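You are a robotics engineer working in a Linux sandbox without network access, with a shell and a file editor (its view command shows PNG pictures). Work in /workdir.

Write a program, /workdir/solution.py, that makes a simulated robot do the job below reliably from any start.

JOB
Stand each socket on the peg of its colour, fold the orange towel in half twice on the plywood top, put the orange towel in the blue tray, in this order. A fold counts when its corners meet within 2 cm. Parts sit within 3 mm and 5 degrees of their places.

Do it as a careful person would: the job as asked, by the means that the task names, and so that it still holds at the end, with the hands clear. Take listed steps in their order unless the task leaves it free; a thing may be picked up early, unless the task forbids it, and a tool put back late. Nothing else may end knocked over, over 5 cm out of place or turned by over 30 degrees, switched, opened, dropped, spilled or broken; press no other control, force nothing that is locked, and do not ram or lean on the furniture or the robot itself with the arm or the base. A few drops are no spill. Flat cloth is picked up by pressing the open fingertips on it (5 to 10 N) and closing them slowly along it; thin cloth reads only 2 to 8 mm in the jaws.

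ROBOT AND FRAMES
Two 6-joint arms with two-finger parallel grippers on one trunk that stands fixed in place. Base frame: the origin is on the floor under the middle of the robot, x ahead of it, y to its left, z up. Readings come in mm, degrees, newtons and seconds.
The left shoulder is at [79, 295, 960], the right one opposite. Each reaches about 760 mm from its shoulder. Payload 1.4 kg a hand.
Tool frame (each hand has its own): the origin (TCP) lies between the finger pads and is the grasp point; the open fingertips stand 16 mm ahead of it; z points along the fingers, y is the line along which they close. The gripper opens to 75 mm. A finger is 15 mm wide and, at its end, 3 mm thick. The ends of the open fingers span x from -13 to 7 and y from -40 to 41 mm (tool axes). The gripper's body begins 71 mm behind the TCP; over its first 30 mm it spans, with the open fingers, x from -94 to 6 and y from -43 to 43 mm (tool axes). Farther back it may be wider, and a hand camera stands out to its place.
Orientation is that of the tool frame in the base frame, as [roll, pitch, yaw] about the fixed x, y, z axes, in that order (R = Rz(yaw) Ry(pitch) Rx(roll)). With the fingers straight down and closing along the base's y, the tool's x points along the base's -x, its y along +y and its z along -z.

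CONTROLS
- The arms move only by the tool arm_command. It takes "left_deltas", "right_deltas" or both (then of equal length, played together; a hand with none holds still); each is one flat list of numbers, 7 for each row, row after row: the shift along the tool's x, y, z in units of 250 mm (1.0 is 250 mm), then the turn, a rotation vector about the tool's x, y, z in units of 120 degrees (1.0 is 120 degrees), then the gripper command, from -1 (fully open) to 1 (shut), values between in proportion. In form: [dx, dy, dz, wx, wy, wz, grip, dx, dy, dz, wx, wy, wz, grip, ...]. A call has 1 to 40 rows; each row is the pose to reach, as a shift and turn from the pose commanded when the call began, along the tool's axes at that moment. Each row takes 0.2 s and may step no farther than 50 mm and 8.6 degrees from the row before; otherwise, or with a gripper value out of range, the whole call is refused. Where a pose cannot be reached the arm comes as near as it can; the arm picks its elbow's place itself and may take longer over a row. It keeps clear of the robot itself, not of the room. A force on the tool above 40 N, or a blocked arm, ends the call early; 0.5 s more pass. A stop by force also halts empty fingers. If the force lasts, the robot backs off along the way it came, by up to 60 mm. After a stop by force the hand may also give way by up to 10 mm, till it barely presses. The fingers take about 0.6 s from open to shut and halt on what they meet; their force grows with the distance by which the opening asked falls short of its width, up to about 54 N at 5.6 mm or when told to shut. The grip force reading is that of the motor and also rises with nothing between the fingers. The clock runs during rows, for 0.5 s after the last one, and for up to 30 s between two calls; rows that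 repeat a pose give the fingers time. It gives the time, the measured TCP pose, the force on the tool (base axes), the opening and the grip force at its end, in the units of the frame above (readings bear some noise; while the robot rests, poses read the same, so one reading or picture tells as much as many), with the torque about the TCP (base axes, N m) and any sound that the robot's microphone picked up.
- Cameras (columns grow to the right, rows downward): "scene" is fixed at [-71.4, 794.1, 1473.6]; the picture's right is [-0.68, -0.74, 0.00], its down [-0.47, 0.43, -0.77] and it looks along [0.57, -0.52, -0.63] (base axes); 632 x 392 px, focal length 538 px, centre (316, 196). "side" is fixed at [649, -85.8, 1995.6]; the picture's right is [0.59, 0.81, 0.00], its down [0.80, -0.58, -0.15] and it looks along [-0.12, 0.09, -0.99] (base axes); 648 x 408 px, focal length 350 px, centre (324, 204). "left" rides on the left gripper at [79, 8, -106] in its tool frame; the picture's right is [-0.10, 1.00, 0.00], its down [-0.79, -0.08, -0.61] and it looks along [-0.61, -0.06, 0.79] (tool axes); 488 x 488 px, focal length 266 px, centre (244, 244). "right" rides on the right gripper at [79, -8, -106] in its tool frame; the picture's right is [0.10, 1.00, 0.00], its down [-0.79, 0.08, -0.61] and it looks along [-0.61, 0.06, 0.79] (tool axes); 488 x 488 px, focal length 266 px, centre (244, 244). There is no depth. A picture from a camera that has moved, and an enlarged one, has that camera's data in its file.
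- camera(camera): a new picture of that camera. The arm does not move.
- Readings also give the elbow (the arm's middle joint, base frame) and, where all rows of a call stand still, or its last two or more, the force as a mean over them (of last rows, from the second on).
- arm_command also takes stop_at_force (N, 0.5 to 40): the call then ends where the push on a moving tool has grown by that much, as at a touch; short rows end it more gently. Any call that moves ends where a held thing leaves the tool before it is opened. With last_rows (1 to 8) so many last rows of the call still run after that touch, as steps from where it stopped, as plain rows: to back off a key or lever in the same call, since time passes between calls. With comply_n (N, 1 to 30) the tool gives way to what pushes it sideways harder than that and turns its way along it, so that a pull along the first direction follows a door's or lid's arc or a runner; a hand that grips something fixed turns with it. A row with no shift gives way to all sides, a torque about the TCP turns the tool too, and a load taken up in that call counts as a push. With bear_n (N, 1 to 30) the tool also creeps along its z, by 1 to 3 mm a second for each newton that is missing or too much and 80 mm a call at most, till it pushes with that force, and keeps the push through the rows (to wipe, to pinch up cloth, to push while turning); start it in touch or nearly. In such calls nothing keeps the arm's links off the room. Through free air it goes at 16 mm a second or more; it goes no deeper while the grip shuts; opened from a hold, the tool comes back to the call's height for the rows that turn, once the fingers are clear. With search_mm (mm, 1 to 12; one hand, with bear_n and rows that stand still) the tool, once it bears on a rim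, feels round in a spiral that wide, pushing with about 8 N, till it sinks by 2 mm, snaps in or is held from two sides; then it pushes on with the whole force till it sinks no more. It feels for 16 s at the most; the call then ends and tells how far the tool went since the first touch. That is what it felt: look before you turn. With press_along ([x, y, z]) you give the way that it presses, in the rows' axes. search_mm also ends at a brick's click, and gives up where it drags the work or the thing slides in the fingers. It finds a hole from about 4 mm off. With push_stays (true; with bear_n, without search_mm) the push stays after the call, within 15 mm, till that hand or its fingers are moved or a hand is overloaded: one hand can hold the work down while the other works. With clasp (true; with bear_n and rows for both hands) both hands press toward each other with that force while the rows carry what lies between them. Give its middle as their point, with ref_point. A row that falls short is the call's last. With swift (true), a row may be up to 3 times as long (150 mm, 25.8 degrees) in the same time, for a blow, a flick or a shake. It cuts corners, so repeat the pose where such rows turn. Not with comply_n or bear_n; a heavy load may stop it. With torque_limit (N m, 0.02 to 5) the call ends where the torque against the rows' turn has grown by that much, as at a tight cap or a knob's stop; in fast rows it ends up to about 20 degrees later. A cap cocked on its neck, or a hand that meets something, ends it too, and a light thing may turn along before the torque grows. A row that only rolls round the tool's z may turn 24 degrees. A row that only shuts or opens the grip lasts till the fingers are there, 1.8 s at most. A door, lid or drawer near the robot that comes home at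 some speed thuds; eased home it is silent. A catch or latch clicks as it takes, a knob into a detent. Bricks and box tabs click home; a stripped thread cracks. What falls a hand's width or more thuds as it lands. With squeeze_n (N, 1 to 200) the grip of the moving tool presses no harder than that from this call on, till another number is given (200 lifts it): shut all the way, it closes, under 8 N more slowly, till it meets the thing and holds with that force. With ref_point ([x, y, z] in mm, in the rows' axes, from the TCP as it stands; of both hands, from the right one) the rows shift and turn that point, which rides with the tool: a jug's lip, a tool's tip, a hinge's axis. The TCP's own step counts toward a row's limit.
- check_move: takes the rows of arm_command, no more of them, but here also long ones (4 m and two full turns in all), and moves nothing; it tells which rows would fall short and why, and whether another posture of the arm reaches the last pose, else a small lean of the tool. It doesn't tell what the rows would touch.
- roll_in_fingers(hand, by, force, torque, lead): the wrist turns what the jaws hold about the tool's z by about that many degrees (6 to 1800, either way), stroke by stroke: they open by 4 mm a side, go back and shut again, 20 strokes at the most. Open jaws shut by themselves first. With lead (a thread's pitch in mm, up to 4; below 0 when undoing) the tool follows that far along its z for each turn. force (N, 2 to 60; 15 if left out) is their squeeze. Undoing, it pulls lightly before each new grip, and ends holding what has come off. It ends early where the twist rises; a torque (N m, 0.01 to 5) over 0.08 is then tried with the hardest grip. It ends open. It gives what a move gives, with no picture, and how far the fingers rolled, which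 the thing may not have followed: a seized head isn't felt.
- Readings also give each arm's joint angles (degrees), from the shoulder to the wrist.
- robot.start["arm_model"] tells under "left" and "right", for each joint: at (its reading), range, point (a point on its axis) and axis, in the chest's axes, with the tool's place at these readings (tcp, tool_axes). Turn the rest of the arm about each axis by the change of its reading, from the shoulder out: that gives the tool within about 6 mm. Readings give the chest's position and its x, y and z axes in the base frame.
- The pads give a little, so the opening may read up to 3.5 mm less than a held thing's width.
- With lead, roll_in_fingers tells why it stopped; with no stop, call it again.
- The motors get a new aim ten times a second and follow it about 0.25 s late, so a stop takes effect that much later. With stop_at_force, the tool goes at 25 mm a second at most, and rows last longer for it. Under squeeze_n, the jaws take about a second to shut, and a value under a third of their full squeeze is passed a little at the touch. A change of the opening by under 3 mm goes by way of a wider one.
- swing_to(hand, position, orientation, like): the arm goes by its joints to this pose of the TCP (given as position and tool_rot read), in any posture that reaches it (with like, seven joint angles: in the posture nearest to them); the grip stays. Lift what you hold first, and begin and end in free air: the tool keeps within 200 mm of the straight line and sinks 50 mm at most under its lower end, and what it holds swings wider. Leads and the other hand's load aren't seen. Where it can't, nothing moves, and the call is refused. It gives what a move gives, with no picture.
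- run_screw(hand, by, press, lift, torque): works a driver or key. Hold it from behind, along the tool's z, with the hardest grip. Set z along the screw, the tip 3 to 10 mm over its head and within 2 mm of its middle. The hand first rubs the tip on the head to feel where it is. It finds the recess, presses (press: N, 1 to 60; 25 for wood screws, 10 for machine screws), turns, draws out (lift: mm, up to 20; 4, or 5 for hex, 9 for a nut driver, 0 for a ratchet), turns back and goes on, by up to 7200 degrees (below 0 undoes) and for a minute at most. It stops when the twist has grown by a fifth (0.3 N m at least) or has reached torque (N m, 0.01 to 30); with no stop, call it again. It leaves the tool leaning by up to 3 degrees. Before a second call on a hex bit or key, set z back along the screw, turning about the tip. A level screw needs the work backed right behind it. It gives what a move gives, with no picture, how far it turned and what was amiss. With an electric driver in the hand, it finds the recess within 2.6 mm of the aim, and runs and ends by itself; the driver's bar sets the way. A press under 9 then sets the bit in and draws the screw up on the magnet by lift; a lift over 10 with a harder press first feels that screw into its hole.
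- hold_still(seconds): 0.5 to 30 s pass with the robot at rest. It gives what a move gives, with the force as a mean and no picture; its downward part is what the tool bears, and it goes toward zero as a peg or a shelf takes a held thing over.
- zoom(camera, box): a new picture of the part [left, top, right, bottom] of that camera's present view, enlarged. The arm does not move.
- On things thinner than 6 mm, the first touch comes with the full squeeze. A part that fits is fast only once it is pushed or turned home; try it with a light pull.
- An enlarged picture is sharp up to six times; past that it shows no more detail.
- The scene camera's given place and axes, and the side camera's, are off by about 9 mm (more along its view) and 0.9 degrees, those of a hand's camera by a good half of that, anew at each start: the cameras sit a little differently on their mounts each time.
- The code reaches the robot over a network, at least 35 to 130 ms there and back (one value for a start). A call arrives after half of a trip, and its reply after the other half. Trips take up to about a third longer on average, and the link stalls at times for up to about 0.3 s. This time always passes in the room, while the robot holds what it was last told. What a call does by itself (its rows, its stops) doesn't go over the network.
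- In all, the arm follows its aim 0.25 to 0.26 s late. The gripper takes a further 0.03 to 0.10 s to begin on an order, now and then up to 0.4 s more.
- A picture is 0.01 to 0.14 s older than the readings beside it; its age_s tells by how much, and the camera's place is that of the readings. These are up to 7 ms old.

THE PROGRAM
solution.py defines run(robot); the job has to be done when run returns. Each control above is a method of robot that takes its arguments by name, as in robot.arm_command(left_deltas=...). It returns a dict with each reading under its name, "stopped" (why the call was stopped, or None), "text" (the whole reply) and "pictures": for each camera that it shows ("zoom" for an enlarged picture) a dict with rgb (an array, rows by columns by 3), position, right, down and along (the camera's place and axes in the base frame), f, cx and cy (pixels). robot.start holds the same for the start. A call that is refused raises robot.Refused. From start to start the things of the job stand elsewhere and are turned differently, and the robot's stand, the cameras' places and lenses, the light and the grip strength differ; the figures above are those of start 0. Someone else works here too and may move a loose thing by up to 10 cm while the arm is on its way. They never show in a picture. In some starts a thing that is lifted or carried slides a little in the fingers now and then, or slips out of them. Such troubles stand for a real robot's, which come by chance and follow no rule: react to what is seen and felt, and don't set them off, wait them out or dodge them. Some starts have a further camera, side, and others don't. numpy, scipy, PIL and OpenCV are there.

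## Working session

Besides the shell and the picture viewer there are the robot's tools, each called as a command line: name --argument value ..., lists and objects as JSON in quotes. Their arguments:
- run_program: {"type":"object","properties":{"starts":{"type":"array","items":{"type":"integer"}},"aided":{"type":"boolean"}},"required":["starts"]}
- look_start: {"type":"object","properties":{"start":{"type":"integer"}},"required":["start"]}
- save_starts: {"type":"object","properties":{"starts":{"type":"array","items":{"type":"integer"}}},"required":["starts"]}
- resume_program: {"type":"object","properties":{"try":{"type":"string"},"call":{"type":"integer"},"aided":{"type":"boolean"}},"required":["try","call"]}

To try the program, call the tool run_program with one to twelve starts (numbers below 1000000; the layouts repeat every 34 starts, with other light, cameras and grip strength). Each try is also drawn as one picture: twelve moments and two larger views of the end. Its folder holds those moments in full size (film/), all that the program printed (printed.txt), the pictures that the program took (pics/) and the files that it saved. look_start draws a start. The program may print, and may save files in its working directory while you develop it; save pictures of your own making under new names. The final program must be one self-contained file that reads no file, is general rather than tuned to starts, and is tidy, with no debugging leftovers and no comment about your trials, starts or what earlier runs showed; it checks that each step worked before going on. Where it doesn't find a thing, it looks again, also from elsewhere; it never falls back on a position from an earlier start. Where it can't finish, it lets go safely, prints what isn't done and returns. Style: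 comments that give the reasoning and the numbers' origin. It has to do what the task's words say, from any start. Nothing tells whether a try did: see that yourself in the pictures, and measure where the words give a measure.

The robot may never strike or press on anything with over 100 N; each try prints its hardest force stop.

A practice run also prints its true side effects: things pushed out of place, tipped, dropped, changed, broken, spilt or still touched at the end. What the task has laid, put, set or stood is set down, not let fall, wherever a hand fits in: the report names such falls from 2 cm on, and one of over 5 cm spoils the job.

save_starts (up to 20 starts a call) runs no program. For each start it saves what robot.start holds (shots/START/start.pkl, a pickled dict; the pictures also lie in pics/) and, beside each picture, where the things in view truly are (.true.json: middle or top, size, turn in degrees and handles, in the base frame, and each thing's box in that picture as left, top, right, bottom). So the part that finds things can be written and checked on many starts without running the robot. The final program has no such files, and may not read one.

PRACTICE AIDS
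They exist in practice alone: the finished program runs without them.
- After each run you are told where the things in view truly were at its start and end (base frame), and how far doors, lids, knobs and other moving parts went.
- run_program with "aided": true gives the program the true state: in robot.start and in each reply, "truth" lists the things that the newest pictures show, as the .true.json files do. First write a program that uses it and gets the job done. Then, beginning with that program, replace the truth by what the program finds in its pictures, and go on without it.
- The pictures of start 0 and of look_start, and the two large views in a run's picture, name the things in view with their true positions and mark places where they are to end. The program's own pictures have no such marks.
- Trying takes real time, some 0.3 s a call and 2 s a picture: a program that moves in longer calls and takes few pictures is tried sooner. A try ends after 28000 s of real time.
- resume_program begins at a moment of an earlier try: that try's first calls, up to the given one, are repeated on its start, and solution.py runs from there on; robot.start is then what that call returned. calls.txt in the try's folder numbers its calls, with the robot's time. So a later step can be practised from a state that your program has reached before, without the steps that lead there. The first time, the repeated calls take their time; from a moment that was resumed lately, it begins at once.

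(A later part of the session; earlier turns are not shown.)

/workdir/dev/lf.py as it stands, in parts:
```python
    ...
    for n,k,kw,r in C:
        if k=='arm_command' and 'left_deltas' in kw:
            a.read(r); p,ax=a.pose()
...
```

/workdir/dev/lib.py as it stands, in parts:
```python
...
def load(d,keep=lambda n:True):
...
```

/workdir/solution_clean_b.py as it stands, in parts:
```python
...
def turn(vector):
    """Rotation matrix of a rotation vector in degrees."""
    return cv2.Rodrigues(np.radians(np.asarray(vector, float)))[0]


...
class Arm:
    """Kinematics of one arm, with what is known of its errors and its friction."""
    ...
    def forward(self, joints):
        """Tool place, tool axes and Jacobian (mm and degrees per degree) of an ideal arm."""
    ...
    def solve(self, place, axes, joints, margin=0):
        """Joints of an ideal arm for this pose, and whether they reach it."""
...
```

```bash
cd /workdir; head -40 runs/030_start253/out.txt; paste <(sed -n 1,322p runs/029_start253/calls.txt) <(cat runs/030_start253/calls.txt) | awk 'NR%4==0 || NR<3' | head -90
```

```text
0 {}
18 swinging 2.17
22 swinging 1.56
28 swinging 1.23
34 rail [7, 6, 6, 7, 6, 6, 6] [  0.    0.1  -0.5   8.8  -1.1   0.    6.    3.4 -11.2   0.4  -0.3  -0.1   1.5] 1.44
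61 rail [7, 6, 6, 7, 6, 5, 6] [  0.   -0.1  -0.4   9.1  -1.7   0.3   5.2   2.2 -11.1  -0.1  -0.   -0.2   2. ] 1.37
65 survey 1 {} {0: (383, 1.0), 2: (398, 1.0), 4: (494, 1.0), 5: (443, 0.9), 3: (510, 1.0), 1: (523, 1.0), 6: (643, 1.0)}
72 orange held 20.6 [-2.3  1.   0.5] 1.0
75   hover [0.7 0.1 0.6] [ 0.5 -0. ] 0.88 [-0.4 -1.3 20.7]
78   down [-0.8  0.6 -1. ] [0.1 0.  0.8]
81   seat [-0.8  1.7 -0. ] 1.0 [   0.  -106.8    0. ]
87 purple held 21.1 [-2.   0.  -0.1] 1.0
90   hover [ 1.3 -0.2  3. ] [0.6 0.1] 0.77 [ 1.6 -0.6 19.9]
94   down [-1.2  1.3  1.8] [-0.7 -0.9  0.3]
97   seat [-1.1 -0.1  0.7] 0.94 [  0.  -72.6   0. ]
103 yellow held 21.6 [-0.8 -0.1 -0.6] 0.97
106   hover [ 13.7   0.4 -13.2] [28.7 -0.7] 0.53 [-17.9   0.2  26.4]
115 survey 1 {} {2: (435, 1.0), 4: (494, 1.0), 5: (444, 1.0), 3: (510, 1.0), 6: (643, 1.0)}
121 yellow held 20.9 [-0.8  0.6  0.5] 1.0
124   hover [1.2 0.  2.9] [ 0.6 -0. ] 0.79 [-1.5 -0.1 16.4]
126   down [-0.9 -0.4  0.9] [ 2.8 -0.2 -0.4]
129   seat [-0.8 -0.2  0.1] 1.0 [  0. -37.   0.]
135 green held 23.3 [-1.4  0.  -0.5] 1.0
139   hover [1.1 0.  2.6] [ 0.4 -0.1] 0.95 [ 1.3 -0.8 20.5]
143   down [-0.3  0.9  0.8] [-3.6 -1.6 -0.3]
146   seat [-0.4  0.5  0.4] 0.98 [0. 0. 0.]
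152 blue held 25.2 [-2.  -1.2  0.6] 0.97
156   hover [1.6 0.1 1.6] [ 0.6 -0.2] 0.83 [-1.2  0.2 18. ]
158   down [ 0.5 -0.1  3.1] [-0.6 -0.5  0.9]
161   seat [-0.2 -0.3  0.6] 0.97 [ 0.  38.4  0. ]
167 red held 29.8 [-0.8  0.1  0.3] 1.0
171   hover [ 1.1 -0.1  2.1] [0.3 0.1] 0.92 [-0.   1.1 17.2]
173   down [ 0.2 -0.9  3.2] [0.  0.4 0. ]
176   seat [-0.7 -0.2  0.5] 1.0 [ 0.  78.2  0. ]
182 white held 31.4 [-0.9 -0.6 -0.3] 0.79
185   hover [0.1 0.1 2. ] [-0.1 -0.4] 0.7 [ 1.3 -0.3 18.9]
189   down [-1.2 -0.5  4.6] [ 0.3  0.7 -0.1]
193   hover [-0.3 -0.2  1.8] [ 0.7 -0.4] 0.79 [ 2.3 -1.1 22.9]
196   down [ 0.1 -0.5  2. ] [-0.1 -0.5  0. ]
199   seat [-0.9  0.7  0.2] 0.98 [  0.  119.4   0. ]
1 3.0 s arm_command	1 3.0 s arm_command
2 3.1 s camera	2 3.1 s camera
4 4.5 s arm_command	4 4.5 s arm_command
8 11.4 s zoom	8 11.4 s zoom
12 16.0 s camera	12 16.0 s camera
16 20.6 s camera	16 20.6 s camera
20 25.9 s camera	20 24.6 s camera
24 31.1 s camera	24 28.8 s camera
28 38.1 s camera	28 34.0 s camera
32 44.6 s arm_command	32 39.4 s camera
36 46.5 s camera	36 43.1 s camera
40 54.0 s arm_command	40 50.7 s arm_command
44 58.2 s arm_command	44 55.3 s arm_command
48 63.4 s arm_command	48 59.9 s arm_command
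52 70.1 s arm_command	52 65.2 s arm_command
56 73.8 s camera	56 70.6 s arm_command
60 79.9 s zoom	60 77.5 s arm_command
64 83.1 s zoom	64 84.0 s arm_command
68 87.7 s camera	68 88.4 s zoom
72 92.2 s camera	72 93.9 s arm_command
76 97.6 s camera	76 102.5 s arm_command
80 101.4 s camera	80 108.5 s arm_command
84 108.2 s camera	84 112.1 s zoom
88 114.3 s camera	88 120.2 s arm_command
92 121.9 s arm_command	92 124.9 s arm_command
96 125.1 s arm_command	96 130.7 s arm_command
100 134.8 s arm_command	100 134.6 s zoom
104 139.4 s arm_command	104 143.3 s arm_command
108 143.7 s zoom	108 149.2 s arm_command
112 148.2 s arm_command	112 158.0 s arm_command
116 152.9 s arm_command	116 162.1 s check_move
120 157.3 s arm_command	120 168.4 s arm_command
124 163.9 s zoom	124 175.8 s zoom
128 169.8 s arm_command	128 182.2 s arm_command
132 174.5 s arm_command	132 185.3 s zoom
136 179.4 s arm_command	136 192.6 s arm_command
140 183.6 s arm_command	140 197.0 s arm_command
144 191.2 s arm_command	144 203.0 s arm_command
148 197.0 s arm_command	148 206.7 s arm_command
152 200.0 s zoom	152 210.8 s arm_command
156 207.3 s arm_command	156 217.2 s zoom
160 211.7 s arm_command	160 223.1 s arm_command
164 217.5 s arm_command	164 226.5 s zoom
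168 220.1 s zoom	168 234.6 s arm_command
172 227.7 s arm_command	172 239.1 s arm_command
176 232.8 s arm_command	176 243.7 s zoom
180 235.7 s check_move	180 248.7 s arm_command
184 241.7 s arm_command	184 258.6 s arm_command
188 248.2 s zoom	188 263.0 s arm_command
192 254.3 s arm_command	192 268.9 s arm_command
196 257.2 s check_move	196 273.6 s arm_command
200 263.4 s arm_command	200 278.6 s arm_command
204 272.3 s zoom	204 282.7 s arm_command
208 278.2 s arm_command	208 287.9 s camera
212 282.1 s zoom	212 294.1 s arm_command
216 285.9 s zoom	216 299.0 s arm_command
220 292.4 s camera	220 303.5 s arm_command
224 297.1 s zoom	224 309.7 s arm_command
228 300.7 s camera	228 318.8 s arm_command
232 306.0 s camera	232 325.3 s arm_command
236 311.5 s camera	236 329.9 s arm_command
240 319.2 s camera	240 343.0 s camera
244 325.6 s camera	244 348.7 s arm_command
248 333.1 s arm_command	248 366.2 s arm_command
252 341.6 s camera	252 370.2 s arm_command
256 347.6 s arm_command	256 383.5 s arm_command
260 361.7 s arm_command	260 389.8 s arm_command
264 365.8 s arm_command	264 399.8 s arm_command
268 378.9 s arm_command	268 407.3 s arm_command
272 385.4 s arm_command	272 413.4 s arm_command
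276 404.2 s arm_command	276 422.8 s arm_command
280 411.8 s arm_command	280 427.9 s arm_command
284 417.5 s arm_command	284 431.6 s arm_command
288 426.9 s arm_command	288 440.3 s arm_command
292 432.0 s arm_command	292 445.8 s arm_command
296 435.8 s arm_command	296 460.9 s arm_command
300 444.9 s arm_command	300 473.7 s arm_command
304 450.4 s arm_command	304 478.0 s camera
308 470.2 s arm_command	308 481.4 s camera
312 483.1 s arm_command	
316 487.3 s camera	
320 490.6 s camera	
```

```bash
cd /workdir; cat > solution.py <<'E'
def run(robot):
    print(robot.start.get("stopped")); print(robot.start.get("text"))
E
```

```text
(no output)
```

resume_program --try "029_start253" --call 88

```text
start 253: the program ran to its end; ended at 114 s after 0 calls; force stops 0; side effects: none; picture: runs/031_start253/film.png
truly, at the start (base frame, mm): orange banded socket middle [375.0, 99.0, 754.0], turned 15.0 degrees; purple banded socket middle [406.0, 336.0, 754.0], turned 24.0 degrees; yellow banded socket middle [376.0, 149.0, 754.0], turned -79.0 degrees; green banded socket middle [432.0, 279.0, 754.0], turned 164.0 degrees; blue banded socket middle [473.0, 156.0, 754.0], turned -162.0 degrees; red banded socket middle [391.0, 218.0, 754.0], turned 33.0 degrees; white banded socket middle [440.0, 475.0, 754.0], turned -9.0 degrees; orange towel middle [530.0, -85.0, 736.0], its own corners [[350.0, 79.0, 736.0], [395.0, -288.0, 736.0], [710.0, -250.0, 736.0], [664.0, 117.0, 736.0]], 99% lying open; plywood top top [580.0, -70.0, 735.0], turned -90.0 degrees; blue tray top [484.0, -467.0, 739.0], turned -91.0 degrees; socket set leaflet middle [734.0, 335.0, 868.0], turned -90.0 degrees; blue tray middle [484.0, -467.0, 750.0], turned -91.0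 degrees
truly, at the end (base frame, mm): orange banded socket middle [375.0, 99.0, 754.0], turned 15.0 degrees; purple banded socket middle [406.0, 336.0, 754.0], turned 24.0 degrees; yellow banded socket middle [376.0, 149.0, 754.0], turned -79.0 degrees; green banded socket middle [432.0, 279.0, 754.0], turned 164.0 degrees; blue banded socket middle [473.0, 156.0, 754.0], turned -162.0 degrees; red banded socket middle [391.0, 218.0, 754.0], turned 33.0 degrees; white banded socket middle [440.0, 475.0, 754.0], turned -9.0 degrees; orange towel middle [530.0, -85.0, 736.0], its own corners [[350.0, 79.0, 736.0], [395.0, -288.0, 736.0], [710.0, -250.0, 736.0], [664.0, 117.0, 736.0]], 99% lying open; plywood top top [580.0, -70.0, 735.0], turned -90.0 degrees; blue tray top [484.0, -467.0, 739.0], turned -91.0 degrees; blue tray middle [484.0, -467.0, 750.0], turned -91.0 degrees; socket set leaflet middle [734.0, 335.0, 868.0], turned -90.0 degrees
None
taken
```

```bash
cd /workdir; python - <<'E'
for r in ('029_start253','030_start253'):
    L=[l.split() for l in open(f'runs/{r}/calls.txt')]
    t=0;s=''
    for n,tt,_,k,*rest in L:
        d=float(tt)-t;t=float(tt)
        s+= f"{n}:{d:.1f}{' '.join(rest)} " if k=='arm_command' else k[0].upper()+(k[1] if k[0]=='c' else '')+' '
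    print(s,'\n')
E
sed -n 1130,1480p solution_clean_b.py
```

```text
1:3.0 Ca Ca 4:1.2 5:5.0 Z 7:1.7 Z Ca Ca 11:4.2 Ca 13:2.9 Ca 15:1.5 Ca 17:2.4 Ca 19:2.7 Ca 21:2.3 Ca 23:2.7 Ca 25:3.9 Ca 27:2.9 Ca Ca Ca 31:1.2 32:4.7 Z 34:1.6 Z Ca Ca 38:4.3 Ca 40:3.0 Ca 42:1.5 Ca 44:2.5 Ca 46:2.7 Ca 48:2.3 Ca 50:2.6 Ca 52:3.9 Ca 54:2.9 Ca Ca Ca 58:1.2 59:4.7 Z 61:1.7 Z H Z Ca Ca 67:4.2 Ca 69:2.9 Ca 71:1.5 Ca 73:2.5 Ca 75:2.7 Ca H Ca 79:2.3 Ca 81:2.7 Ca 83:3.9 Ca 85:2.9 Ca 87:3.0 Ca 89:3.3 Ca Ch 92:3.6 Z H Z 96:1.5 97:1.4 98:1.3 99:5.6 100:1.4 Z 102:1.4 103:1.9 104:1.2 105:1.4 106:1.4 107:1.4 Z H Z 111:1.9 112:1.2 113:1.4 Z Ch 116:3.0 Z 118:1.4 119:1.7 120:1.2 121:3.6 122:1.4 123:1.5 Z 125:2.1 126:1.0 127:1.4 128:1.4 Z 130:1.4 131:2.1 132:1.0 133:1.4 Z Ch 136:3.2 Z 138:1.4 139:1.4 140:1.3 141:4.6 142:1.4 Z 144:1.5 145:1.4 146:1.8 147:1.2 148:1.4 Z Ch 151:2.6 Z 153:1.4 154:1.5 155:1.2 156:3.2 157:1.4 158:1.4 Z 160:1.5 161:1.4 162:1.8 163:1.2 164:1.4 Z Ch 167:2.2 Z 169:1.5 170:1.5 171:1.2 172:3.4 173:1.4 174:1.6 Z 176:2.0 177:1.3 178:1.4 Z Ch 181:3.0 Z 183:1.5 184:1.4 185:1.2 186:3.8 187:1.4 Z 189:1.4 190:1.4 191:1.5 192:1.8 193:1.2 194:1.4 Z Ch 197:3.2 Z 199:1.4 200:1.5 201:1.4 202:6.0 203:1.4 Z 205:1.5 206:1.4 207:2.0 208:1.0 209:1.2 Z 211:2.5 Z 213:1.8 Z 215:1.7 Z 217:2.0 Z 219:4.3 Ca Ca 222:1.2 223:3.2 Z 225:1.6 Z 227:1.8 Ca 229:2.9 Ca 231:2.2 Ca 233:2.1 Ca 235:3.2 Ca 237:2.9 Ca 239:4.6 Ca 241:4.4 Ca 243:1.9 Ca 245:4.3 Ca 247:1.7 248:1.4 249:1.6 250:1.2 251:5.6 Ca 253:1.7 254:1.4 255:1.7 256:1.2 257:6.0 258:1.3 259:3.4 260:3.4 Ca Ca 263:2.7 264:1.2 265:2.1 266:2.2 267:5.4 268:3.4 Ca 270:2.8 Ca 272:3.4 273:1.5 274:1.4 275:1.2 276:14.7 277:1.8 278:1.8 Ca 280:3.9 Ca 282:2.8 283:1.2 284:1.6 285:2.4 286:2.2 Ca 288:4.7 Ca 290:3.0 Ca 292:1.9 Ca 294:2.1 Ca 296:1.5 Ca 298:4.9 Ca 300:4.0 301:1.5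 302:1.4 303:1.4 304:1.2 305:2.6 306:12.4 307:1.0 308:3.8 309:6.1 310:3.0 311:1.2 312:2.6 313:2.6 Ca 315:1.4 Ca 317:1.9 Ca 319:1.2 Ca 321:1.1 322:4.2  

1:3.0 Ca Ca 4:1.2 5:5.1 Z 7:1.7 Z Ca Ca 11:4.2 Ca 13:2.9 Ca 15:1.5 Ca 17:2.5 Ca H Ca 21:2.7 Ca H Ca 25:2.3 Ca 27:2.7 Ca H Ca 31:3.9 Ca 33:2.9 Ca Ca Ca 37:1.2 38:4.7 Z 40:1.6 Z Ca Ca 44:4.3 Ca 46:2.9 Ca 48:1.5 Ca 50:2.4 Ca 52:2.7 Ca 54:2.3 Ca 56:2.9 Ca 58:3.9 Ca 60:2.8 Ca 62:3.0 Ca 64:3.3 Ca Ch 67:3.6 Z 69:1.4 70:1.5 71:1.4 72:1.2 73:5.6 74:1.4 Z 76:1.5 77:1.4 78:2.0 79:1.2 80:1.4 Z Ch 83:3.2 Z 85:1.4 86:1.7 87:1.2 88:3.8 89:1.4 Z 91:1.8 92:1.4 93:1.4 94:1.8 95:1.2 96:1.4 Z Ch 99:3.4 Z 101:1.4 102:1.4 103:1.2 104:4.7 105:1.4 Z Ch 108:4.1 109:2.4 110:1.2 111:2.1 112:3.1 Ca 114:3.3 Ca Ch 117:3.4 Z 119:1.4 120:1.4 121:1.3 122:4.6 123:1.5 Z 125:1.7 126:2.0 127:1.2 128:1.5 Z Ch 131:2.8 Z 133:1.5 134:1.4 135:1.2 136:3.2 137:1.5 138:1.4 Z 140:1.4 141:1.4 142:1.4 143:2.0 144:1.2 145:1.4 Z Ch 148:2.1 Z 150:1.4 151:1.4 152:1.2 153:3.4 154:1.5 155:1.4 Z 157:1.4 158:1.9 159:1.2 160:1.4 Z Ch 163:3.0 Z 165:1.5 166:1.6 167:1.2 168:3.8 169:1.5 170:1.4 Z 172:1.5 173:1.8 174:1.2 175:1.4 Z Ch 178:3.2 Z 180:1.6 181:1.4 182:1.2 183:5.9 184:1.4 Z 186:1.4 187:1.5 188:1.4 189:1.8 190:1.2 191:1.4 192:1.5 Z 194:1.4 195:1.4 196:1.8 197:1.3 198:1.2 Z 200:2.4 Z 202:1.9 Z 204:1.9 Z 206:4.9 Ca Ca 209:1.3 210:3.2 Z 212:1.6 Z 214:1.9 Ca 216:2.8 Ca 218:2.3 Ca 220:2.1 Ca 222:3.2 Ca 224:2.8 Ca 226:4.5 Ca 228:4.4 Ca 230:2.0 Ca 232:4.3 Ca 234:1.6 235:1.4 236:1.5 237:1.4 238:1.2 239:10.4 Ca 241:1.6 242:1.4 243:1.4 244:1.3 245:9.6 246:1.2 247:3.4 248:3.3 Ca Ca 251:2.6 252:1.2 253:2.1 254:2.2 255:5.4 256:3.6 Ca 258:2.8 Ca 260:3.3 261:1.4 262:1.4 263:1.3 264:5.9 265:1.8 266:1.8 Ca 268:3.8 Ca 270:2.9 271:1.2 272:1.8 273:2.3 274:2.3 Ca 276:4.7 Ca 278:3.0 Ca 280:1.9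 Ca 282:2.0 Ca 284:1.5 Ca 286:4.7 Ca 288:3.8 289:1.5 290:1.4 291:1.4 292:1.2 293:2.5 294:7.8 295:1.0 296:3.8 297:6.0 298:3.1 299:1.3 300:2.4 301:2.6 Ca 303:1.5 Ca 305:1.8 Ca 307:1.4 Ca 309:1.0 310:4.3  

        seated = self.rail.pegs[list(self.seated)]
        for posture in UPRIGHT, FLIPPED:
            standing = standing_sockets(view, middle, (160, 190), seated, posture == FLIPPED)
            for index, (foot, score) in standing.items():
                raised = view.cast(view.project(foot + HEIGHT * Z), RAIL_TOP + HEIGHT) - HEIGHT * Z
                # From afar an upright socket can pass for a flipped one, so that is a last resort.
                yield (index, posture, raised if self.rail.covers(raised) else foot,
                       score * (.29 if posture == FLIPPED else 1))
        for index in self.missing():
            foot, axis, score = lying_socket(view, index, middle, 180, self.rail)
            if score > .3:
                yield index, FALLEN, foot + HEIGHT / 2 * axis - RADIUS[index] * Z, score

    def survey(self, wanted):
        """Find the loose sockets anew, looking farther afield until the wanted one shows."""
        self.loose, self.posture, scores = {}, {}, dict.fromkeys(self.missing(), 0)
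        for number, (x, y, distance) in enumerate(SURVEY):
            middle = self.rail.spot(x, y)
            view = self.rig.look_at(self.arm, middle, distance, 10, above=18)
            for index, posture, spot, score in self.finds(view, middle):
                score *= .25 ** sum(other[:2] == (index, posture) and length(spot - other[2]) < 15
                                    for other in self.doubted)
                if score > scores.get(index, np.inf):
                    self.loose[index], self.posture[index], scores[index] = spot, posture, score
            if number and scores[wanted] >= .3:
                break

    def grasp_axes(self, index, attempt):
        """A hand direction that suits the socket and its peg and keeps off the neighbours.

        A lean of 25 degrees lets the camera see under the held socket and reaches far pegs.
        Each attempt prefers another side, in case the light hid the socket's edges.
        """
        arm, foot, peg = self.arm, self.loose[index], self.rail.pegs[index]

        def crowding(axes):
            fingers = foot + np.outer([1, -1], axes[:, 1]) * (RADIUS[index] + 10)
            return -min([12] + [length((fingers - other)[:, :2]).min() - RADIUS[k]
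                                for k, other in self.loose.items() if k != index])
        for lean in (25, 30, 18, 35, 10, 2, 40, -6):
            if arm.reaches(peg + GRIP_HEIGHT * Z, hand_axes(bearing(peg - arm.base), lean)):
                options = [hand_axes(bearing(foot - arm.base) + swing, lean)
                           for swing in np.roll((0, 20, -20, 40, -40), -(attempt % 3))]
                for axes in sorted(options, key=crowding)[:2]:
                    if self.rig.can_reach(arm, foot + GRIP_HEIGHT * Z - SPARE, axes):
                        return axes
        raise Trouble(f"the {COLOURS[index]} socket is out of reach")

    def pick(self, index, axes):
        """Grasp a standing socket. Tells whether the hand holds it."""
        rig, arm, guess = self.rig, self.arm, self.loose[index]
        arm.grip = grip_for(2 * RADIUS[index] + 14)
        rig.move(arm, guess + 76 * Z, axes)
        view = rig.look(arm, guess + 22 * Z, 2)
        found = standing_sockets(view, guess, (18, 18))
        if index not in found:
            return False
        foot, _, agree = fit_socket(view, index, found[index][0], Z, [3, 3, .5, .5, .5, .01])
        if agree < .4:
            return False
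        self.loose[index] = foot
        place = foot + GRIP_HEIGHT * Z + 1.5 * axes[:, 0]
        rig.settle(arm, place + 28 * Z, axes, 2.2)
        rig.move(arm, place, axes, 9)
        rig.open_to({arm: 0}, 2)
        place, axes = arm.pose()
        self.foot, self.axis = axes.T @ (foot - place) * [1, 0, 1], axes.T @ Z
        return self.holds(index)

    def holds(self, index):
        return abs(self.arm.width - 2 * RADIUS[index] + 1) < 4

    def upright_lean(self):
        """The hand's lean at which the held socket is upright."""
        return np.degrees(np.arctan2(-self.axis[0], -self.axis[2]))

    def see_held(self, index):
        """Measure the held socket against the hand and against the rail, in one picture.
        Gives how far it is from sitting on its peg."""
        (place, axes), peg = self.arm.pose(), self.rail.pegs[index]
        view = self.rig.look(self.arm, peg + 14 * Z, 2)
        foot, axis = place + axes @ self.foot, axes @ self.axis
        best = fit_socket(view, index, foot, axis, [3, 2, 3, 3, 3, .01])
        if best[2] < .65:               # it has slid or swung between the pads
            for swing in (0, -10, 10, -20, 20, -30, 30):
                swung = turn(swing * axes[:, 1])
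                for slide in (0, 3, 6, 9, 12, -3):
                    fit = fit_socket(view, index, place + swung @ (foot - place) - slide * Z,
                                     swung @ axis, [3, 2, 3, 6, 6, .01])
                    best = max(best, fit, key=lambda f: f[2])
        if best[2] > .45:
            foot, axis, _ = best
        in_view = view.axes.T @ (foot - view.place)
        anchor(view, self.rail)
        over = view.place + view.axes @ in_view - peg
        self.foot, self.axis = axes.T @ (foot - place), axes.T @ axis
        return over

    def set_down(self, index):
        """Carry the held socket to its peg and lower it. Tells whether it went all the way."""
        rig, arm, peg = self.rig, self.arm, self.rail.pegs[index]
        start, axes = arm.pose()
        x, y, _ = (start - self.rail.pegs[3]) @ self.rail.axes
        path = [(start + 12 * Z, axes), (start + CARRY * Z, axes)]
        axes = turn((bearing(peg - arm.base) - heading_of(axes)) * Z) @ axes
        place = at_height(peg, PEG_TOP + 7) - axes @ self.foot
        # Seated sockets stand higher, so pass in front of them and come in squarely.
        way = [self.rail.spot(-60, y)] * int(x > -60) + [self.rail.spot(-60, PEG_Y[index]), place]
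        rig.follow({arm: path + [(at_height(spot, start[2] + CARRY), axes) for spot in way] + [(place, axes)]}, 20)
        for _ in range(6):
            if not self.holds(index):
                break
            rig.settle(arm, place, axes, 2)
            over = self.see_held(index)
            if self.upright_lean() > 46:        # the camera would come down on the loose sockets
                break
            place, axes = arm.pose()
            seat = place + axes @ self.foot - over
            tilt = np.degrees(np.cross(axes @ self.axis, Z))
            axes = turn(tilt * (length(tilt) > 2)) @ axes
            place = seat + (PEG_TOP + 7 - RAIL_TOP) * Z - axes @ self.foot
            if length(tilt) > 5 or length(over[:2]) > 6:
                continue
            if length(tilt) > 2 or length(over[:2]) > .9:
                rig.settle(arm, place, axes, 1.2)
            # A socket that meets the peg's top skids forward, so err a little on the near side.
            rig.move(arm, seat - axes @ self.foot - [.3, 0, 2], axes, 4, False)
            short = (arm.pose()[0] + axes @ self.foot - seat)[2]
            if short < 4:
                return True
            rig.move(arm, place + 3 * Z, axes, 8)
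        return False

    def let_go(self, index):
        """Open just enough to clear the socket, as its neighbours are close, and rise."""
        place, axes = self.arm.pose()
        self.rig.open_to({self.arm: 2 * RADIUS[index] + 6}, 2)
        self.rig.move(self.arm, at_height(place, max(place[2], TABLE + 92)), axes, 15)

    def put_back(self, index, grasp):
        """Stand the held socket where it came from. If it has swung, the hand leans away from
        its `grasp` to right it, as far as there is room."""
        arm, (place, axes) = self.arm, self.arm.pose()
        righted = hand_axes(heading_of(grasp), np.clip(self.upright_lean(), -6, 42))
        for share in 1, .7, .4, 0:
            there = turn(share * turn_vector(righted @ grasp.T)) @ grasp
            goal = self.loose[index] - there @ self.foot
            if self.rig.can_reach(arm, goal - SPARE, there):
                break
        way = (place, axes), (self.rail.spot(-60, PEG_Y[index]), axes), (goal, there)
        self.rig.follow({arm: [(at_height(spot, goal[2] + CARRY), frame) for spot, frame in way]}, 20)
        self.rig.move(arm, goal - Z, there, 8, False)

    def is_seated(self, index, view):
        anchor(view, self.rail)
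        peg = self.rail.pegs[index]
        foot, axis, agree = fit_socket(view, index, peg, Z, [3, 3, .5, 2, 2, .01])
        return agree > .5 and length(foot - peg) < 3.5 and axis[2] > np.cos(np.radians(5))

    def has_room(self, index, place, axes):
        """Whether the hand can take this low pose without touching the rail or a socket."""
        hand = place + HAND @ axes.T
        hand = hand[hand[:, 2] < RAIL_TOP + HEIGHT + 15]
        others = [*self.rail.pegs, *(spot for k, spot in self.loose.items() if k != index)]
        return (all((length((hand - other)[:, :2]) > 45).all() for other in others)
                and ((hand - self.rail.pegs[3]) @ self.rail.axes[:, 0] < 0).all()     # the leaflet is behind
                and abs(wrap(heading_of(axes) - bearing(place - self.arm.base))) < 102     # the wrist's roll
                and self.arm.reaches(place + CARRY * Z, axes, 1)
                and self.rig.can_reach(self.arm, place, axes))

    def free_place(self, index, heading, leans):
        """A bare spot in front of the rail, and a heading at which the hand can lean so there.

        A socket comes to lie up to 10 mm and 8 degrees off, so room to spare is preferred.
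        """
        spots = [self.rail.spot(x, y) for x in (-110, -140, -170) for y in range(-100, 161, 40)]
        spots = [spot for spot in spots if all(length(spot - other) > 60 or k == index
                                               for k, other in self.loose.items())]
        options = [(spot, way) for spot in spots for way in range(-90, 91, 15)]
        options.sort(key=lambda o: length(o[0] - self.loose[index]) + abs(o[1] - heading)
                     + 100 * self.used.count((index, o[1])))
        for spares in ((12, 8), (12, -8), (-8, 0)), ((0, 0),):
            for spot, way in options:
                if all(self.has_room(index, spot + [mm, 0, 20], hand_axes(way + angle, lean))
                       for lean in sorted(leans) for mm, angle in spares):
                    self.used.append((index, way))
                    return spot, way
        raise Trouble(f"there is no room to stand the {COLOURS[index]} socket up")

    def shift(self, index, first, second):
        """Grasp a socket in one pose of the hand and let go of it in another."""
        rig, arm = self.rig, self.arm

        def above(place, axes):
            return tip_pose(arm, place + 85 * Z, hand_axes(heading_of(axes), 5))
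        arm.grip = grip_for(2 * RADIUS[index] + 18)
        rig.follow({arm: [above(*first), (first[0] + CARRY * Z, first[1])]})
        rig.settle(arm, first[0] + 40 * Z, first[1], 2.5)
        rig.move(arm, *first, 9, False)
        rig.open_to({arm: 0}, 2)
        # By way of the mean heading, since the wrist cannot turn round through the back.
        halfway = (first[0] + second[0]) / 2, hand_axes((heading_of(first[1]) + heading_of(second[1])) / 2, 5)
        try:
            if arm.width > RADIUS[index]:
                rig.follow({arm: [(place + CARRY * Z, axes) for place, axes in (first, halfway, second)]}, 25)
            if arm.width > RADIUS[index]:
                rig.move(arm, *second, 6, False)
        finally:
            rig.open_to({arm: 2 * RADIUS[index] + 12}, 4)
            place, axes = arm.pose()
            rig.follow({arm: [(place + 20 * Z - 15 * axes[:, 2], axes), (place + CARRY * Z, axes),
                              above(place, axes)]}, 15)

    def swing(self, index, grasp, end, axis, lean):
        """Grasp a socket, swing the hand to `lean`, and set it down on the rim of that `end`."""
        place, axes = grasp
        spot, heading = self.free_place(index, heading_of(axes), [lean])
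        swing = hand_axes(heading, lean) @ axes.T
        rim = RADIUS[index] * length((swing @ axis)[:2])
        self.shift(index, grasp, (spot + (rim - 1 + swing[2] @ (place - end)) * Z, swing @ axes))

    def stand_up(self, index):
        """Put a fallen socket back on its foot.

        The gripper's body and the camera leave the hand a swing of only 69 degrees over the
        table. That does: from 21 degrees a socket rocks onto its foot, as it topples at 30.
        Where there is no room for the swing, or on the rail, whose labels confuse the view of
        it, the socket is laid somewhere else instead.
        """
        spot = self.loose[index]
        view = self.rig.look_at(self.arm, spot + 12 * Z, 230, -5, zoom=2)
        foot, axis, score = lying_socket(view, index, spot, 45, self.rail)
        if score < .25:
            return self.doubt(index)
        print(f"Setback: the {COLOURS[index]} socket lies on its side.")
        # Beside the rail a finger has no room, so it is made to roll the socket off as it shuts.
        for side in np.outer([1, -1], np.cross(axis, Z)):
            foot = foot - 5 * side * self.rail.covers(foot + 24 * axis + (RADIUS[index] + 12) * side)

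        def grasp(sense, lean):         # the fingers reach 7 mm past the widest part
            axes = hand_axes(bearing(sense * axis), lean)
            return foot + 24 * axis + 9 * axes[:, 2] / axes[2, 2], axes
        for sense, leans in SWINGS:
            if foot[2] < RAIL_TOP + 8 and self.has_room(index, *grasp(sense, leans[0])):
                return self.swing(index, grasp(sense, leans[0]), foot, axis, leans[1])
        for lean in 5, 25, -10, 38:
            for sense, leans in SWINGS:
                place, axes = grasp(sense, lean)
                if self.has_room(index, place, axes):
                    spot, heading = self.free_place(index, bearing(sense * axis), leans)
                    height = place[2] - foot[2] + RADIUS[index]
                    return self.shift(index, (place, axes), (spot + height * Z, hand_axes(heading, lean)))
        raise Trouble(f"the hand has no room at the fallen {COLOURS[index]} socket")

    def tip_over(self, index):
        """Lay a socket that stands on its head on its side, from where it can be stood up."""
        spot = self.loose[index]
        view = self.rig.look_at(self.arm, spot + 20 * Z, 200, 15, zoom=2)
        found = standing_sockets(view, spot, (25, 25), flipped=True)
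        if index not in found or index in standing_sockets(view, spot, (25, 25)):
            return self.doubt(index)
        print(f"Setback: the {COLOURS[index]} socket stands on its head.")
        head = found[index][0]
        for heading in sorted(range(-90, 91, 15), key=abs):
            for before, after in (38, -22), (-20, 40):
                grasp = head + 28 * Z, hand_axes(heading, before)
                if self.has_room(index, *grasp):
                    return self.swing(index, grasp, head, Z, after)
        raise Trouble(f"the hand has no room at the flipped {COLOURS[index]} socket")

    def bring(self, index, attempt):
        """Take an upright socket to its peg. Tells whether it is then seen to sit there."""
        peg = self.rail.pegs[index]
        if length(self.loose[index] - peg) < 12 and self.is_seated(index, self.look_at_peg(index)):
            return True
        grasp = self.grasp_axes(index, attempt)
        held, placed = self.pick(index, grasp), False
        try:
            placed = held and self.set_down(index)
        finally:
            if not held:
                self.doubt(index)
            elif not self.holds(index):
                print(f"Setback: the {COLOURS[index]} socket has slipped from the fingers.")
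            elif not placed:
                self.put_back(index, grasp)
            self.let_go(index)
        return (length(self.arm.pose()[0] - peg) < 100
                and self.is_seated(index, self.rig.look(self.arm, peg + 14 * Z, 2)))

    def seat(self, index, may_turn):
        """Work at one socket, looking afresh after each step, until it sits on its peg."""
        for attempt in range(6 if may_turn else 3):
            if attempt or index not in self.loose:
                self.survey(index)
            posture = self.posture.get(index)
            if posture == UPRIGHT:
                if self.bring(index, attempt):
                    self.seated.add(index)
                    del self.loose[index]
                    return
            elif posture == FALLEN and may_turn:
                self.stand_up(index)
            elif posture == FLIPPED and may_turn:
                self.tip_over(index)
            else:
                return

    def look_at_peg(self, index):
        return self.rig.look_at(self.arm, self.rail.pegs[index] + 14 * Z, 220, 15, zoom=1.5)

    def check(self):
        """Look along the rail and note anew which sockets are on their pegs."""
        self.seated = set()
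        for index in (1, 4, 6, 0, 2, 3, 5):
            if index not in self.seated:
                view = self.look_at_peg(index)
                self.seated |= {k for k in self.missing() if abs(k - index) < 2 and self.is_seated(k, view)}

    def run(self):
        for sweep in range(4):
            for index in self.missing():        # smallest first, as on the leaflet
                try:
                    self.seat(index, sweep > 0)     # fallen ones wait until the table is clear
                except Trouble as trouble:
                    print(f"Setback: {trouble}.")
            self.check()
            if not self.missing():
                return
        raise Trouble("not on their pegs: " + ", ".join(COLOURS[index] for index in self.missing()))


# ---------------------------------------------------------------- folding the towel

LAYER = 1.0             # mm that a layer of the towel reads in the jaws; a pleat has two
FIRST_SPAN = 42         # the fingers' opening for pinching up one layer,
SECOND_SPAN = 50        # and two, which need more cloth to buckle
ON_WOOD = 5             # how far outside the edge the outer finger is set: twice the aim's error


def facing_in(arm, heading):
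    """Tool axes for the first fold: closing along `heading`, the wrists leaning apart."""
    return hand_axes(heading - 90 * arm.side, 10)


class Towel:
    """Folds the towel away from the robot, then to the left, and draws it into the tray."""

    def __init__(self, rig, middle):
        self.rig, self.middle = rig, middle
        self.sides = self.whole = None  # near, right, far and left side: as last seen, and unfolded
```

```bash
cd /workdir; python - <<'E'
import json,glob,pickle,numpy as np,importlib.util
np.set_printoptions(precision=1,suppress=True,linewidth=200)
spec=importlib.util.spec_from_file_location('s','solution_clean_b.py'); S=importlib.util.module_from_spec(spec); spec.loader.exec_module(S)
start,L=pickle.load(open('runs/030_start253/log.pkl','rb'))
arm=S.Arm(start,'left'); print(arm.limits.T, arm.top)
for r in ('029','030'):
  for f in sorted(glob.glob(f'runs/{r}_start253/pics/*left.json'))[1:(30 if r=='029' else 21)]:
    j=json.load(open(f)); 
    A=np.array([j[k] for k in('right','down','along')]).T; R=A@arm.lens_axes.T
    R=S.Rotation.from_matrix(R).as_matrix()
    p=np.array(j['position'])-R@arm.lens
    q=arm.solve(p,R,np.array([0,35,85,40,90,0.]),-10)[0]
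    print(r,f[-13:-5],p,q)
C=pickle.load(open('runs/030_start253/calls.pkl','rb'))
for n,k,kw,r in C[:66]:
    if k=='arm_command': print(n,np.array(r['left_ft_force']),np.array(r['left_torque']),r['left_joint angles'])
E
```

```text
[[-148.  -88.    2.  -88.    2. -118.]
 [ 173.  118.  175.   88.  178.  118.]] [173. 118. 175.  82. 178. 118.]
029 013_left [426.3 302.7 996.5] [-0.5 12.3 87.  61.2 89.7 -0.5]
029 016_left [524.4 282.3 964. ] [ 2.2 41.9 50.2 72.5 90.3  0.6]
029 018_left [510.2 280.8 967.2] [ 2.4 38.1 55.9 71.1 89.9 -0.5]
029 020_left [561.5 264.8 904.5] [  7.5  53.8  43.1  70.8  90.8 -40.2]
029 023_left [552.2 356.9 854.4] [ -8.2  42.4  75.6  40.2  78.8 -25.5]
029 025_left [546.2 193.  852. ] [ 14.1  43.2  74.8  40.2 101.4  25.6]
029 028_left [559.6 289.5 903.3] [-2.3 53.5 43.8 70.9 89.3 40.4]
029 030_left [421.7 172.4 899. ] [ 21.7  17.  103.7  40.  103.4  33.3]
029 033_left [442.1 400.2 898. ] [-17.5  18.5 102.2  39.   75.  -34.1]
029 045_left [427.6 304.2 999. ] [-0.7 12.2 86.5 61.4 89.8 -0.7]
029 048_left [525.  282.5 964.8] [ 2.2 42.4 49.2 73.1 90.2  0.4]
029 050_left [511.  279.6 962.4] [ 2.5 38.1 56.9 70.1 89.6 -0.3]
029 052_left [560.1 264.1 905.7] [  7.6  53.5  43.4  71.   90.6 -40.4]
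029 055_left [554.2 357.6 853.4] [ -8.1  42.9  74.9  40.3  79.1 -25.6]
029 057_left [546.3 192.7 849.8] [ 14.   43.6  74.6  40.2 101.3  25.7]
029 060_left [564.8 289.2 902.6] [-2.2 54.3 42.6 70.6 89.4 40.4]
029 062_left [419.6 171.3 904.3] [ 21.7  17.1 102.1  42.5 103.   33.5]
029 065_left [442.3 402.7 895. ] [-17.9  18.9 102.5  38.4  74.8 -34.4]
029 079_left [428.1 301.9 995.1] [-0.2 12.6 86.9 60.9 90.  -0.5]
029 082_left [521.7 281.9 964.5] [ 2.2 41.3 51.1 72.4 90.   0.3]
029 084_left [510.1 279.9 962.4] [ 2.6 37.7 57.6 69.7 90.  -0.2]
029 086_left [561.  266.1 908.3] [  7.5  53.4  43.1  71.1  91.1 -40.5]
029 089_left [551.7 356.2 853.6] [ -8.1  42.4  75.8  40.   78.8 -25.4]
029 091_left [550.4 356.4 853. ] [ -8.1  42.3  76.1  40.   78.8 -25.5]
029 093_left [547.8 193.8 851.5] [ 13.9  43.7  74.1  40.6 101.4  25.4]
029 096_left [555.3 288.4 901.5] [-2.2 53.3 44.6 71.4 89.2 40.5]
029 098_left [423.5 172.1 895.8] [ 21.9  16.8 104.9  38.  103.9  32.6]
029 101_left [440.1 404.7 896.3] [-18.1  18.7 102.2  39.2  75.  -34.7]
029 103_left [385.8 197.9 931. ] [ 18.4   8.9 105.8  47.2  92.3   1.4]
030 013_left [427.4 302.5 996.2] [-0.4 12.3 87.1 60.9 89.9 -0.3]
030 016_left [524.2 281.8 965.2] [ 2.3 42.2 49.4 73.2 90.2  0.1]
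030 018_left [511.4 279.7 963.9] [ 2.5 38.3 56.2 70.6 89.7 -0.3]
030 020_left [573.1 263.6 906.5] [  7.5  54.9  40.8  69.8  90.7 -40.3]
030 023_left [574.6 263.3 908.5] [  7.5  54.9  40.4  69.8  90.7 -40.3]
030 025_left [543.  357.2 853.3] [ -8.   42.7  74.8  43.2  79.8 -25.6]
030 027_left [540.8 357.1 851. ] [ -8.1  42.8  75.2  43.2  79.8 -25.6]
030 030_left [546.4 194.1 850.1] [ 13.9  43.7  74.3  40.7 101.4  26. ]
030 032_left [573.1 289.1 903.5] [-2.3 55.1 41.2 69.7 89.1 40.4]
030 034_left [575.7 289.2 906.3] [-2.3 55.2 40.4 69.7 89.1 40.4]
030 037_left [417.2 170.3 908.7] [ 21.9  17.2 100.8  44.6 102.6  33.4]
030 039_left [440.8 400.4 895.9] [-17.5  18.6 102.5  38.9  75.  -34.3]
030 051_left [427.5 302.3 997.5] [-0.4 12.5 86.6 61.4 89.7 -0.4]
030 054_left [523.9 282.3 964.1] [ 2.3 42.  50.1 72.7 90.3  0.5]
030 056_left [510.3 280.1 964.7] [ 2.6 38.  56.6 70.6 90.  -0.3]
030 058_left [562.8 264.1 907.3] [  7.6  53.7  42.8  70.8  90.9 -40.2]
030 061_left [551.4 357.3 852. ] [ -8.2  42.9  75.2  40.6  78.9 -25.4]
030 063_left [547.5 193.7 851.9] [ 14.   43.5  74.4  40.4 101.7  25.6]
030 066_left [560.7 289.5 906.5] [-2.3 53.4 43.4 71.1 89.4 40.5]
030 068_left [422.1 173.1 896.7] [ 21.6  17.5 103.6  40.1 103.5  33.1]
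1 [ 1.3 -1.   1.4] [-0.   0.1  0.1] [-8.0, -15.3, 0.0, 119.4, 61.1, 87.9, -7.7]
4 [ 1.7 -0.2  0.7] [0.  0.1 0.1] [-8.0, -15.3, 0.0, 119.4, 61.1, 87.9, -7.7]
5 [-5.3  3.7 -1.7] [ 0.  -0.1  0. ] [38.8, 50.3, 0.0, 49.0, 70.5, 89.4, -1.4]
7 [-1.4  1.6  0.3] [-0. -0. -0.] [41.9, 58.2, 0.0, 40.0, 72.4, 93.1, 16.8]
11 [ 0.7 -1.1 -1.4] [ 0.  -0.1  0. ] [-0.4, 12.3, 0.0, 87.1, 60.9, 89.8, -0.3]
13 [-7.6  1.  -3.1] [ 0.  -0.1  0. ] [2.3, 42.2, 0.0, 49.5, 73.2, 90.2, 0.0]
15 [4.8 0.  1.7] [ 0.   0.1 -0. ] [2.5, 38.4, 0.0, 56.2, 70.6, 89.7, -0.3]
17 [-8.1  1.6 -2.6] [-0.1 -0.3  0. ] [7.5, 54.9, 0.0, 40.2, 69.8, 90.7, -40.4]
21 [ 6.   0.7 -0.2] [ 0.1  0.1 -0. ] [-8.0, 42.8, 0.0, 74.5, 43.2, 79.7, -25.7]
25 [-2.5  1.3  0.2] [-0.1  0.  -0.1] [13.9, 43.8, 0.0, 74.2, 40.7, 101.4, 25.9]
27 [-5.2 -1.1 -2.5] [ 0.1 -0.3  0. ] [-2.3, 55.1, 0.0, 40.8, 69.7, 89.1, 40.4]
31 [ 3.7 -0.9  1.4] [-0.1  0.1  0. ] [21.9, 17.3, 0.0, 100.8, 44.6, 102.6, 33.4]
33 [-0.3 -1.4  1.1] [0.  0.  0.1] [-17.5, 18.7, 0.0, 102.4, 38.9, 75.0, -34.3]
37 [-2.  -0.2  0.5] [ 0.  -0.   0.1] [-17.5, 18.8, 0.0, 102.4, 38.9, 75.0, -34.3]
38 [-3.8  3.3 -1.5] [-0.1  0.  -0. ] [38.6, 49.5, 0.0, 50.1, 69.8, 90.1, -0.8]
40 [-6.1  6.2 -2.1] [-0.1 -0.  -0. ] [41.9, 58.2, 0.0, 39.8, 72.4, 92.8, 16.3]
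44 [ 2.5 -0.8 -0.4] [0.1 0.  0.1] [-0.3, 12.5, 0.0, 86.6, 61.4, 89.7, -0.4]
46 [-5.9  0.8 -3.2] [-0.  -0.1  0. ] [2.3, 42.0, 0.0, 50.1, 72.7, 90.3, 0.5]
48 [ 1.8  1.1 -0.1] [0.  0.1 0.1] [2.6, 38.1, 0.0, 56.5, 70.6, 90.0, -0.3]
50 [-9.1  1.3 -1.1] [-0.  -0.2  0.1] [7.6, 53.7, 0.0, 42.8, 70.9, 90.9, -40.2]
52 [6.3 1.5 0. ] [0.1 0.  0. ] [-8.2, 43.0, 0.0, 75.3, 40.7, 78.9, -25.5]
54 [-4.2  1.8 -0.9] [ 0.  -0.1 -0.1] [14.1, 43.5, 0.0, 74.4, 40.3, 101.7, 25.6]
56 [-9.9  0.3 -2.3] [ 0.  -0.2 -0. ] [-2.3, 53.4, 0.0, 43.5, 71.2, 89.3, 40.5]
58 [3.6 0.3 0.6] [-0.1  0.1  0. ] [21.6, 17.5, 0.0, 103.6, 40.0, 103.5, 33.0]
60 [-4.5 -2.  -0.9] [0.  0.  0.1] [-17.7, 19.3, 0.0, 101.8, 38.8, 74.5, -34.7]
62 [-2.2  0.9 -1.2] [-0.1 -0.  -0.1] [18.5, 8.0, 0.0, 106.4, 46.7, 92.1, 1.4]
64 [-2.3 -1.4 -1.5] [0. 0. 0.] [-20.1, 10.5, 0.0, 103.9, 47.3, 90.8, -3.8]
```

```bash
cd /workdir; python - <<'E'
import pickle,numpy as np,importlib.util
np.set_printoptions(precision=1,suppress=True,linewidth=200)
spec=importlib.util.spec_from_file_location('s','solution_clean_b.py'); S=importlib.util.module_from_spec(spec); spec.loader.exec_module(S)
start,L=pickle.load(open('runs/030_start253/log.pkl','rb'))
C=pickle.load(open('runs/030_start253/calls.pkl','rb'))
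for n in (17,19,21): print(n,C[n-1][3]['text'][:700].replace('\n',' | '),'\n')
arm=S.Arm(start,'left')
# chain the commanded pose
p,R=arm.forward(arm.joints)[:2]; q=arm.joints
for n,k,kw,r in C[:66]:
    if k=='arm_command' and 'left_deltas' in kw:
        d=np.array(kw['left_deltas']).reshape(-1,7); Q=[]
        for row in d:
            q=arm.solve(p+R@row[:3]*250,R@S.turn(row[3:6]*120),q,-10)[0]; Q.append(q)
        p,R=p+R@d[-1,:3]*250,R@S.turn(d[-1,3:6]*120)
        print(n,len(d),'cmd',q,'got-cmd',np.array(r['left_joint angles'])[S.JOINTS]-q,'max w',np.max(Q,0)[3].round(1),'min elbow',np.min(Q,0)[2].round(1))
E
```

```text
17 t: 23.1 | left_position: [574.8, 263.0, 909.0] | left_tool_rot: [169.6, 10.9, 131.2] | left_ft_force: [-8.1, 1.6, -2.6] | left_torque: [-0.08, -0.3, 0.01] | left_gripper_width: 74.9 | left_grip_force: 0.1 | left_joint angles: [7.5, 54.9, 0.0, 40.2, 69.8, 90.7, -40.4] | left_elbow: [294.0, 269.0, 1112.0] | right_position: [279.3, -330.3, 969.0] | right_tool_rot: [-179.9, 15.0, -179.8] | right_ft_force: [1.0, 0.3, 0.5] | right_torque: [-0.03, 0.05, -0.02] | right_gripper_width: 74.9 | right_grip_force: 0.0 | right_joint angles: [-7.8, -15.5, 0.0, 119.7, 61.0, 88.1, -7.8] | right_elbow: [9.9, -293.0, 1213.9] | left joints allow a turn about the tool's z of: [70.0, -160.0] | chest position: [0.1, -0.0, 960.1] | chest axes: [[1.0, 0. 

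19 t: 24.5 | left_position: [574.2, 263.0, 908.3] | left_tool_rot: [169.7, 10.8, 131.3] | left_ft_force: [-9.0, 2.3, -2.8] | left_mean force: [-8.07, 1.21, -2.89] | left_torque: [-0.08, -0.34, 0.02] | left_gripper_width: 74.9 | left_grip_force: 0.0 | left_joint angles: [7.5, 54.9, 0.0, 40.4, 69.8, 90.7, -40.3] | left_elbow: [294.0, 269.0, 1112.0] | right_position: [279.3, -330.3, 969.0] | right_tool_rot: [-179.9, 15.0, -179.8] | right_ft_force: [1.3, 0.0, 0.2] | right_mean force: [0.83, 0.23, 0.63] | right_torque: [0.02, 0.05, -0.02] | right_gripper_width: 74.9 | right_grip_force: 0.0 | right_joint angles: [-7.8, -15.5, 0.0, 119.7, 61.0, 88.1, -7.8] | right_elbow: [9.9, -293.0, 1213.9] | chest position: [0.1, -0.0, 960.1] | chest axe 

21 t: 27.3 | left_position: [544.5, 357.6, 854.6] | left_tool_rot: [-179.6, 22.0, 160.6] | left_ft_force: [6.0, 0.7, -0.2] | left_torque: [0.05, 0.06, -0.01] | left_gripper_width: 74.9 | left_grip_force: 0.0 | left_joint angles: [-8.0, 42.8, 0.0, 74.5, 43.2, 79.7, -25.7] | left_elbow: [257.2, 328.1, 1154.1] | right_position: [279.3, -330.3, 968.9] | right_tool_rot: [-179.9, 15.0, -179.8] | right_ft_force: [1.3, 0.5, 0.8] | right_torque: [-0.04, 0.01, -0.05] | right_gripper_width: 74.9 | right_grip_force: 0.1 | right_joint angles: [-7.8, -15.5, 0.0, 119.7, 60.9, 88.1, -7.8] | right_elbow: [9.9, -293.0, 1213.9] | left joints allow a turn about the tool's z of: [90.0, -150.0] | chest position: [0.1, -0.0, 960.1] | chest axes: [[1.0, 0 

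1 12 cmd [ -8.1 -15.9 120.   60.4  87.4  -8. ] got-cmd [ 0.1  0.6 -0.6  0.7  0.5  0.3] max w 69.3 min elbow 100.3
4 3 cmd [ -8.1 -15.9 120.   60.4  87.4  -8. ] got-cmd [ 0.1  0.6 -0.6  0.7  0.5  0.3] max w 60.4 min elbow 120.0
5 22 cmd [39.1 51.3 48.3 71.4 89.2 -1.6] got-cmd [-0.3 -1.   0.7 -0.9  0.2  0.2] max w 71.4 min elbow 48.3
7 5 cmd [42.1 59.4 38.4 73.6 93.5 17.2] got-cmd [-0.2 -1.2  1.6 -1.2 -0.4 -0.4] max w 73.6 min elbow 38.4
11 18 cmd [-0.7 11.4 86.6 61.1 89.2 -0.7] got-cmd [ 0.3  0.9  0.5 -0.2  0.6  0.4] max w 71.4 min elbow 41.4
13 11 cmd [ 2.4 43.  48.5 73.9 90.1 -0.5] got-cmd [-0.1 -0.8  1.  -0.7  0.1  0.5] max w 73.9 min elbow 48.5
15 4 cmd [ 2.7 37.4 56.5 69.8 89.2 -0.7] got-cmd [-0.2  1.  -0.3  0.8  0.5  0.4] max w 71.9 min elbow 51.4
17 9 cmd [  7.8  55.4  40.3  74.6  91.2 -40.6] got-cmd [-0.3 -0.5 -0.1 -4.8 -0.5  0.2] max w 74.6 min elbow 40.3
21 10 cmd [ -8.2  41.5  76.4  42.3  79.3 -25. ] got-cmd [ 0.2  1.3 -1.9  0.9  0.4 -0.7] max w 72.0 min elbow 42.4
25 8 cmd [ 14.2  44.7  73.5  41.1 102.1  26.2] got-cmd [-0.3 -0.9  0.7 -0.4 -0.7 -0.3] max w 41.5 min elbow 73.5
27 10 cmd [-2.4 55.7 40.  75.  88.7 40.9] got-cmd [ 0.1 -0.6  0.8 -5.3  0.4 -0.5] max w 75.0 min elbow 40.0
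31 16 cmd [ 22.3  16.3 102.2  43.8 103.3  33.1] got-cmd [-0.4  1.  -1.4  0.8 -0.7  0.3] max w 72.7 min elbow 41.9
33 11 cmd [-17.8  19.5 101.9  39.2  74.5 -34.9] got-cmd [ 0.3 -0.8  0.5 -0.3  0.5  0.6] max w 42.9 min elbow 101.9
37 3 cmd [-17.8  19.5 101.9  39.2  74.5 -34.9] got-cmd [ 0.3 -0.7  0.5 -0.3  0.5  0.6] max w 39.2 min elbow 101.9
38 20 cmd [39.  51.  48.5 71.1 90.5 -0.3] got-cmd [-0.4 -1.5  1.6 -1.3 -0.4 -0.5] max w 71.1 min elbow 48.5
40 5 cmd [42.2 59.9 37.2 74.2 93.4 17.2] got-cmd [-0.3 -1.7  2.6 -1.8 -0.6 -0.9] max w 74.2 min elbow 37.2
44 18 cmd [-0.5 11.5 86.2 61.5 89.3 -0.7] got-cmd [ 0.2  1.   0.4 -0.1  0.4  0.3] max w 71.6 min elbow 40.9
46 11 cmd [ 2.6 43.3 48.2 74.  90.8  0.4] got-cmd [-0.3 -1.3  1.9 -1.3 -0.5  0.1] max w 74.0 min elbow 48.2
48 4 cmd [ 2.8 36.8 57.5 69.5 89.4 -0.8] got-cmd [-0.2  1.3 -1.   1.1  0.6  0.5] max w 71.6 min elbow 51.7
50 9 cmd [  7.8  54.5  42.1  73.9  91.4 -40.8] got-cmd [-0.2 -0.8  0.7 -3.  -0.5  0.6] max w 73.9 min elbow 42.1
52 10 cmd [ -8.3  41.5  76.9  39.6  78.6 -24.7] got-cmd [ 0.1  1.5 -1.6  1.1  0.3 -0.8] max w 70.7 min elbow 44.9
54 8 cmd [ 14.2  44.4  73.7  40.7 102.1  26.1] got-cmd [-0.1 -0.9  0.7 -0.4 -0.4 -0.5] max w 40.7 min elbow 73.7
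56 10 cmd [-2.6 54.5 42.2 74.  88.6 40.9] got-cmd [ 0.3 -1.1  1.3 -2.8  0.7 -0.4] max w 74.0 min elbow 42.2
58 16 cmd [ 21.9  16.  104.7  38.7 104.1  32.3] got-cmd [-0.3  1.5 -1.1  1.3 -0.6  0.7] max w 71.1 min elbow 45.6
60 11 cmd [-18.   19.7 101.5  39.1  74.  -35. ] got-cmd [ 0.3 -0.4  0.3 -0.3  0.5  0.3] max w 39.1 min elbow 101.5
62 10 cmd [ 18.8   9.  105.7  47.2  92.6   1.8] got-cmd [-0.3 -1.   0.7 -0.5 -0.5 -0.4] max w 47.2 min elbow 104.2
64 11 cmd [-20.3  11.1 103.5  47.5  90.6  -3.4] got-cmd [ 0.2 -0.6  0.4 -0.2  0.2 -0.4] max w 47.5 min elbow 103.5
```

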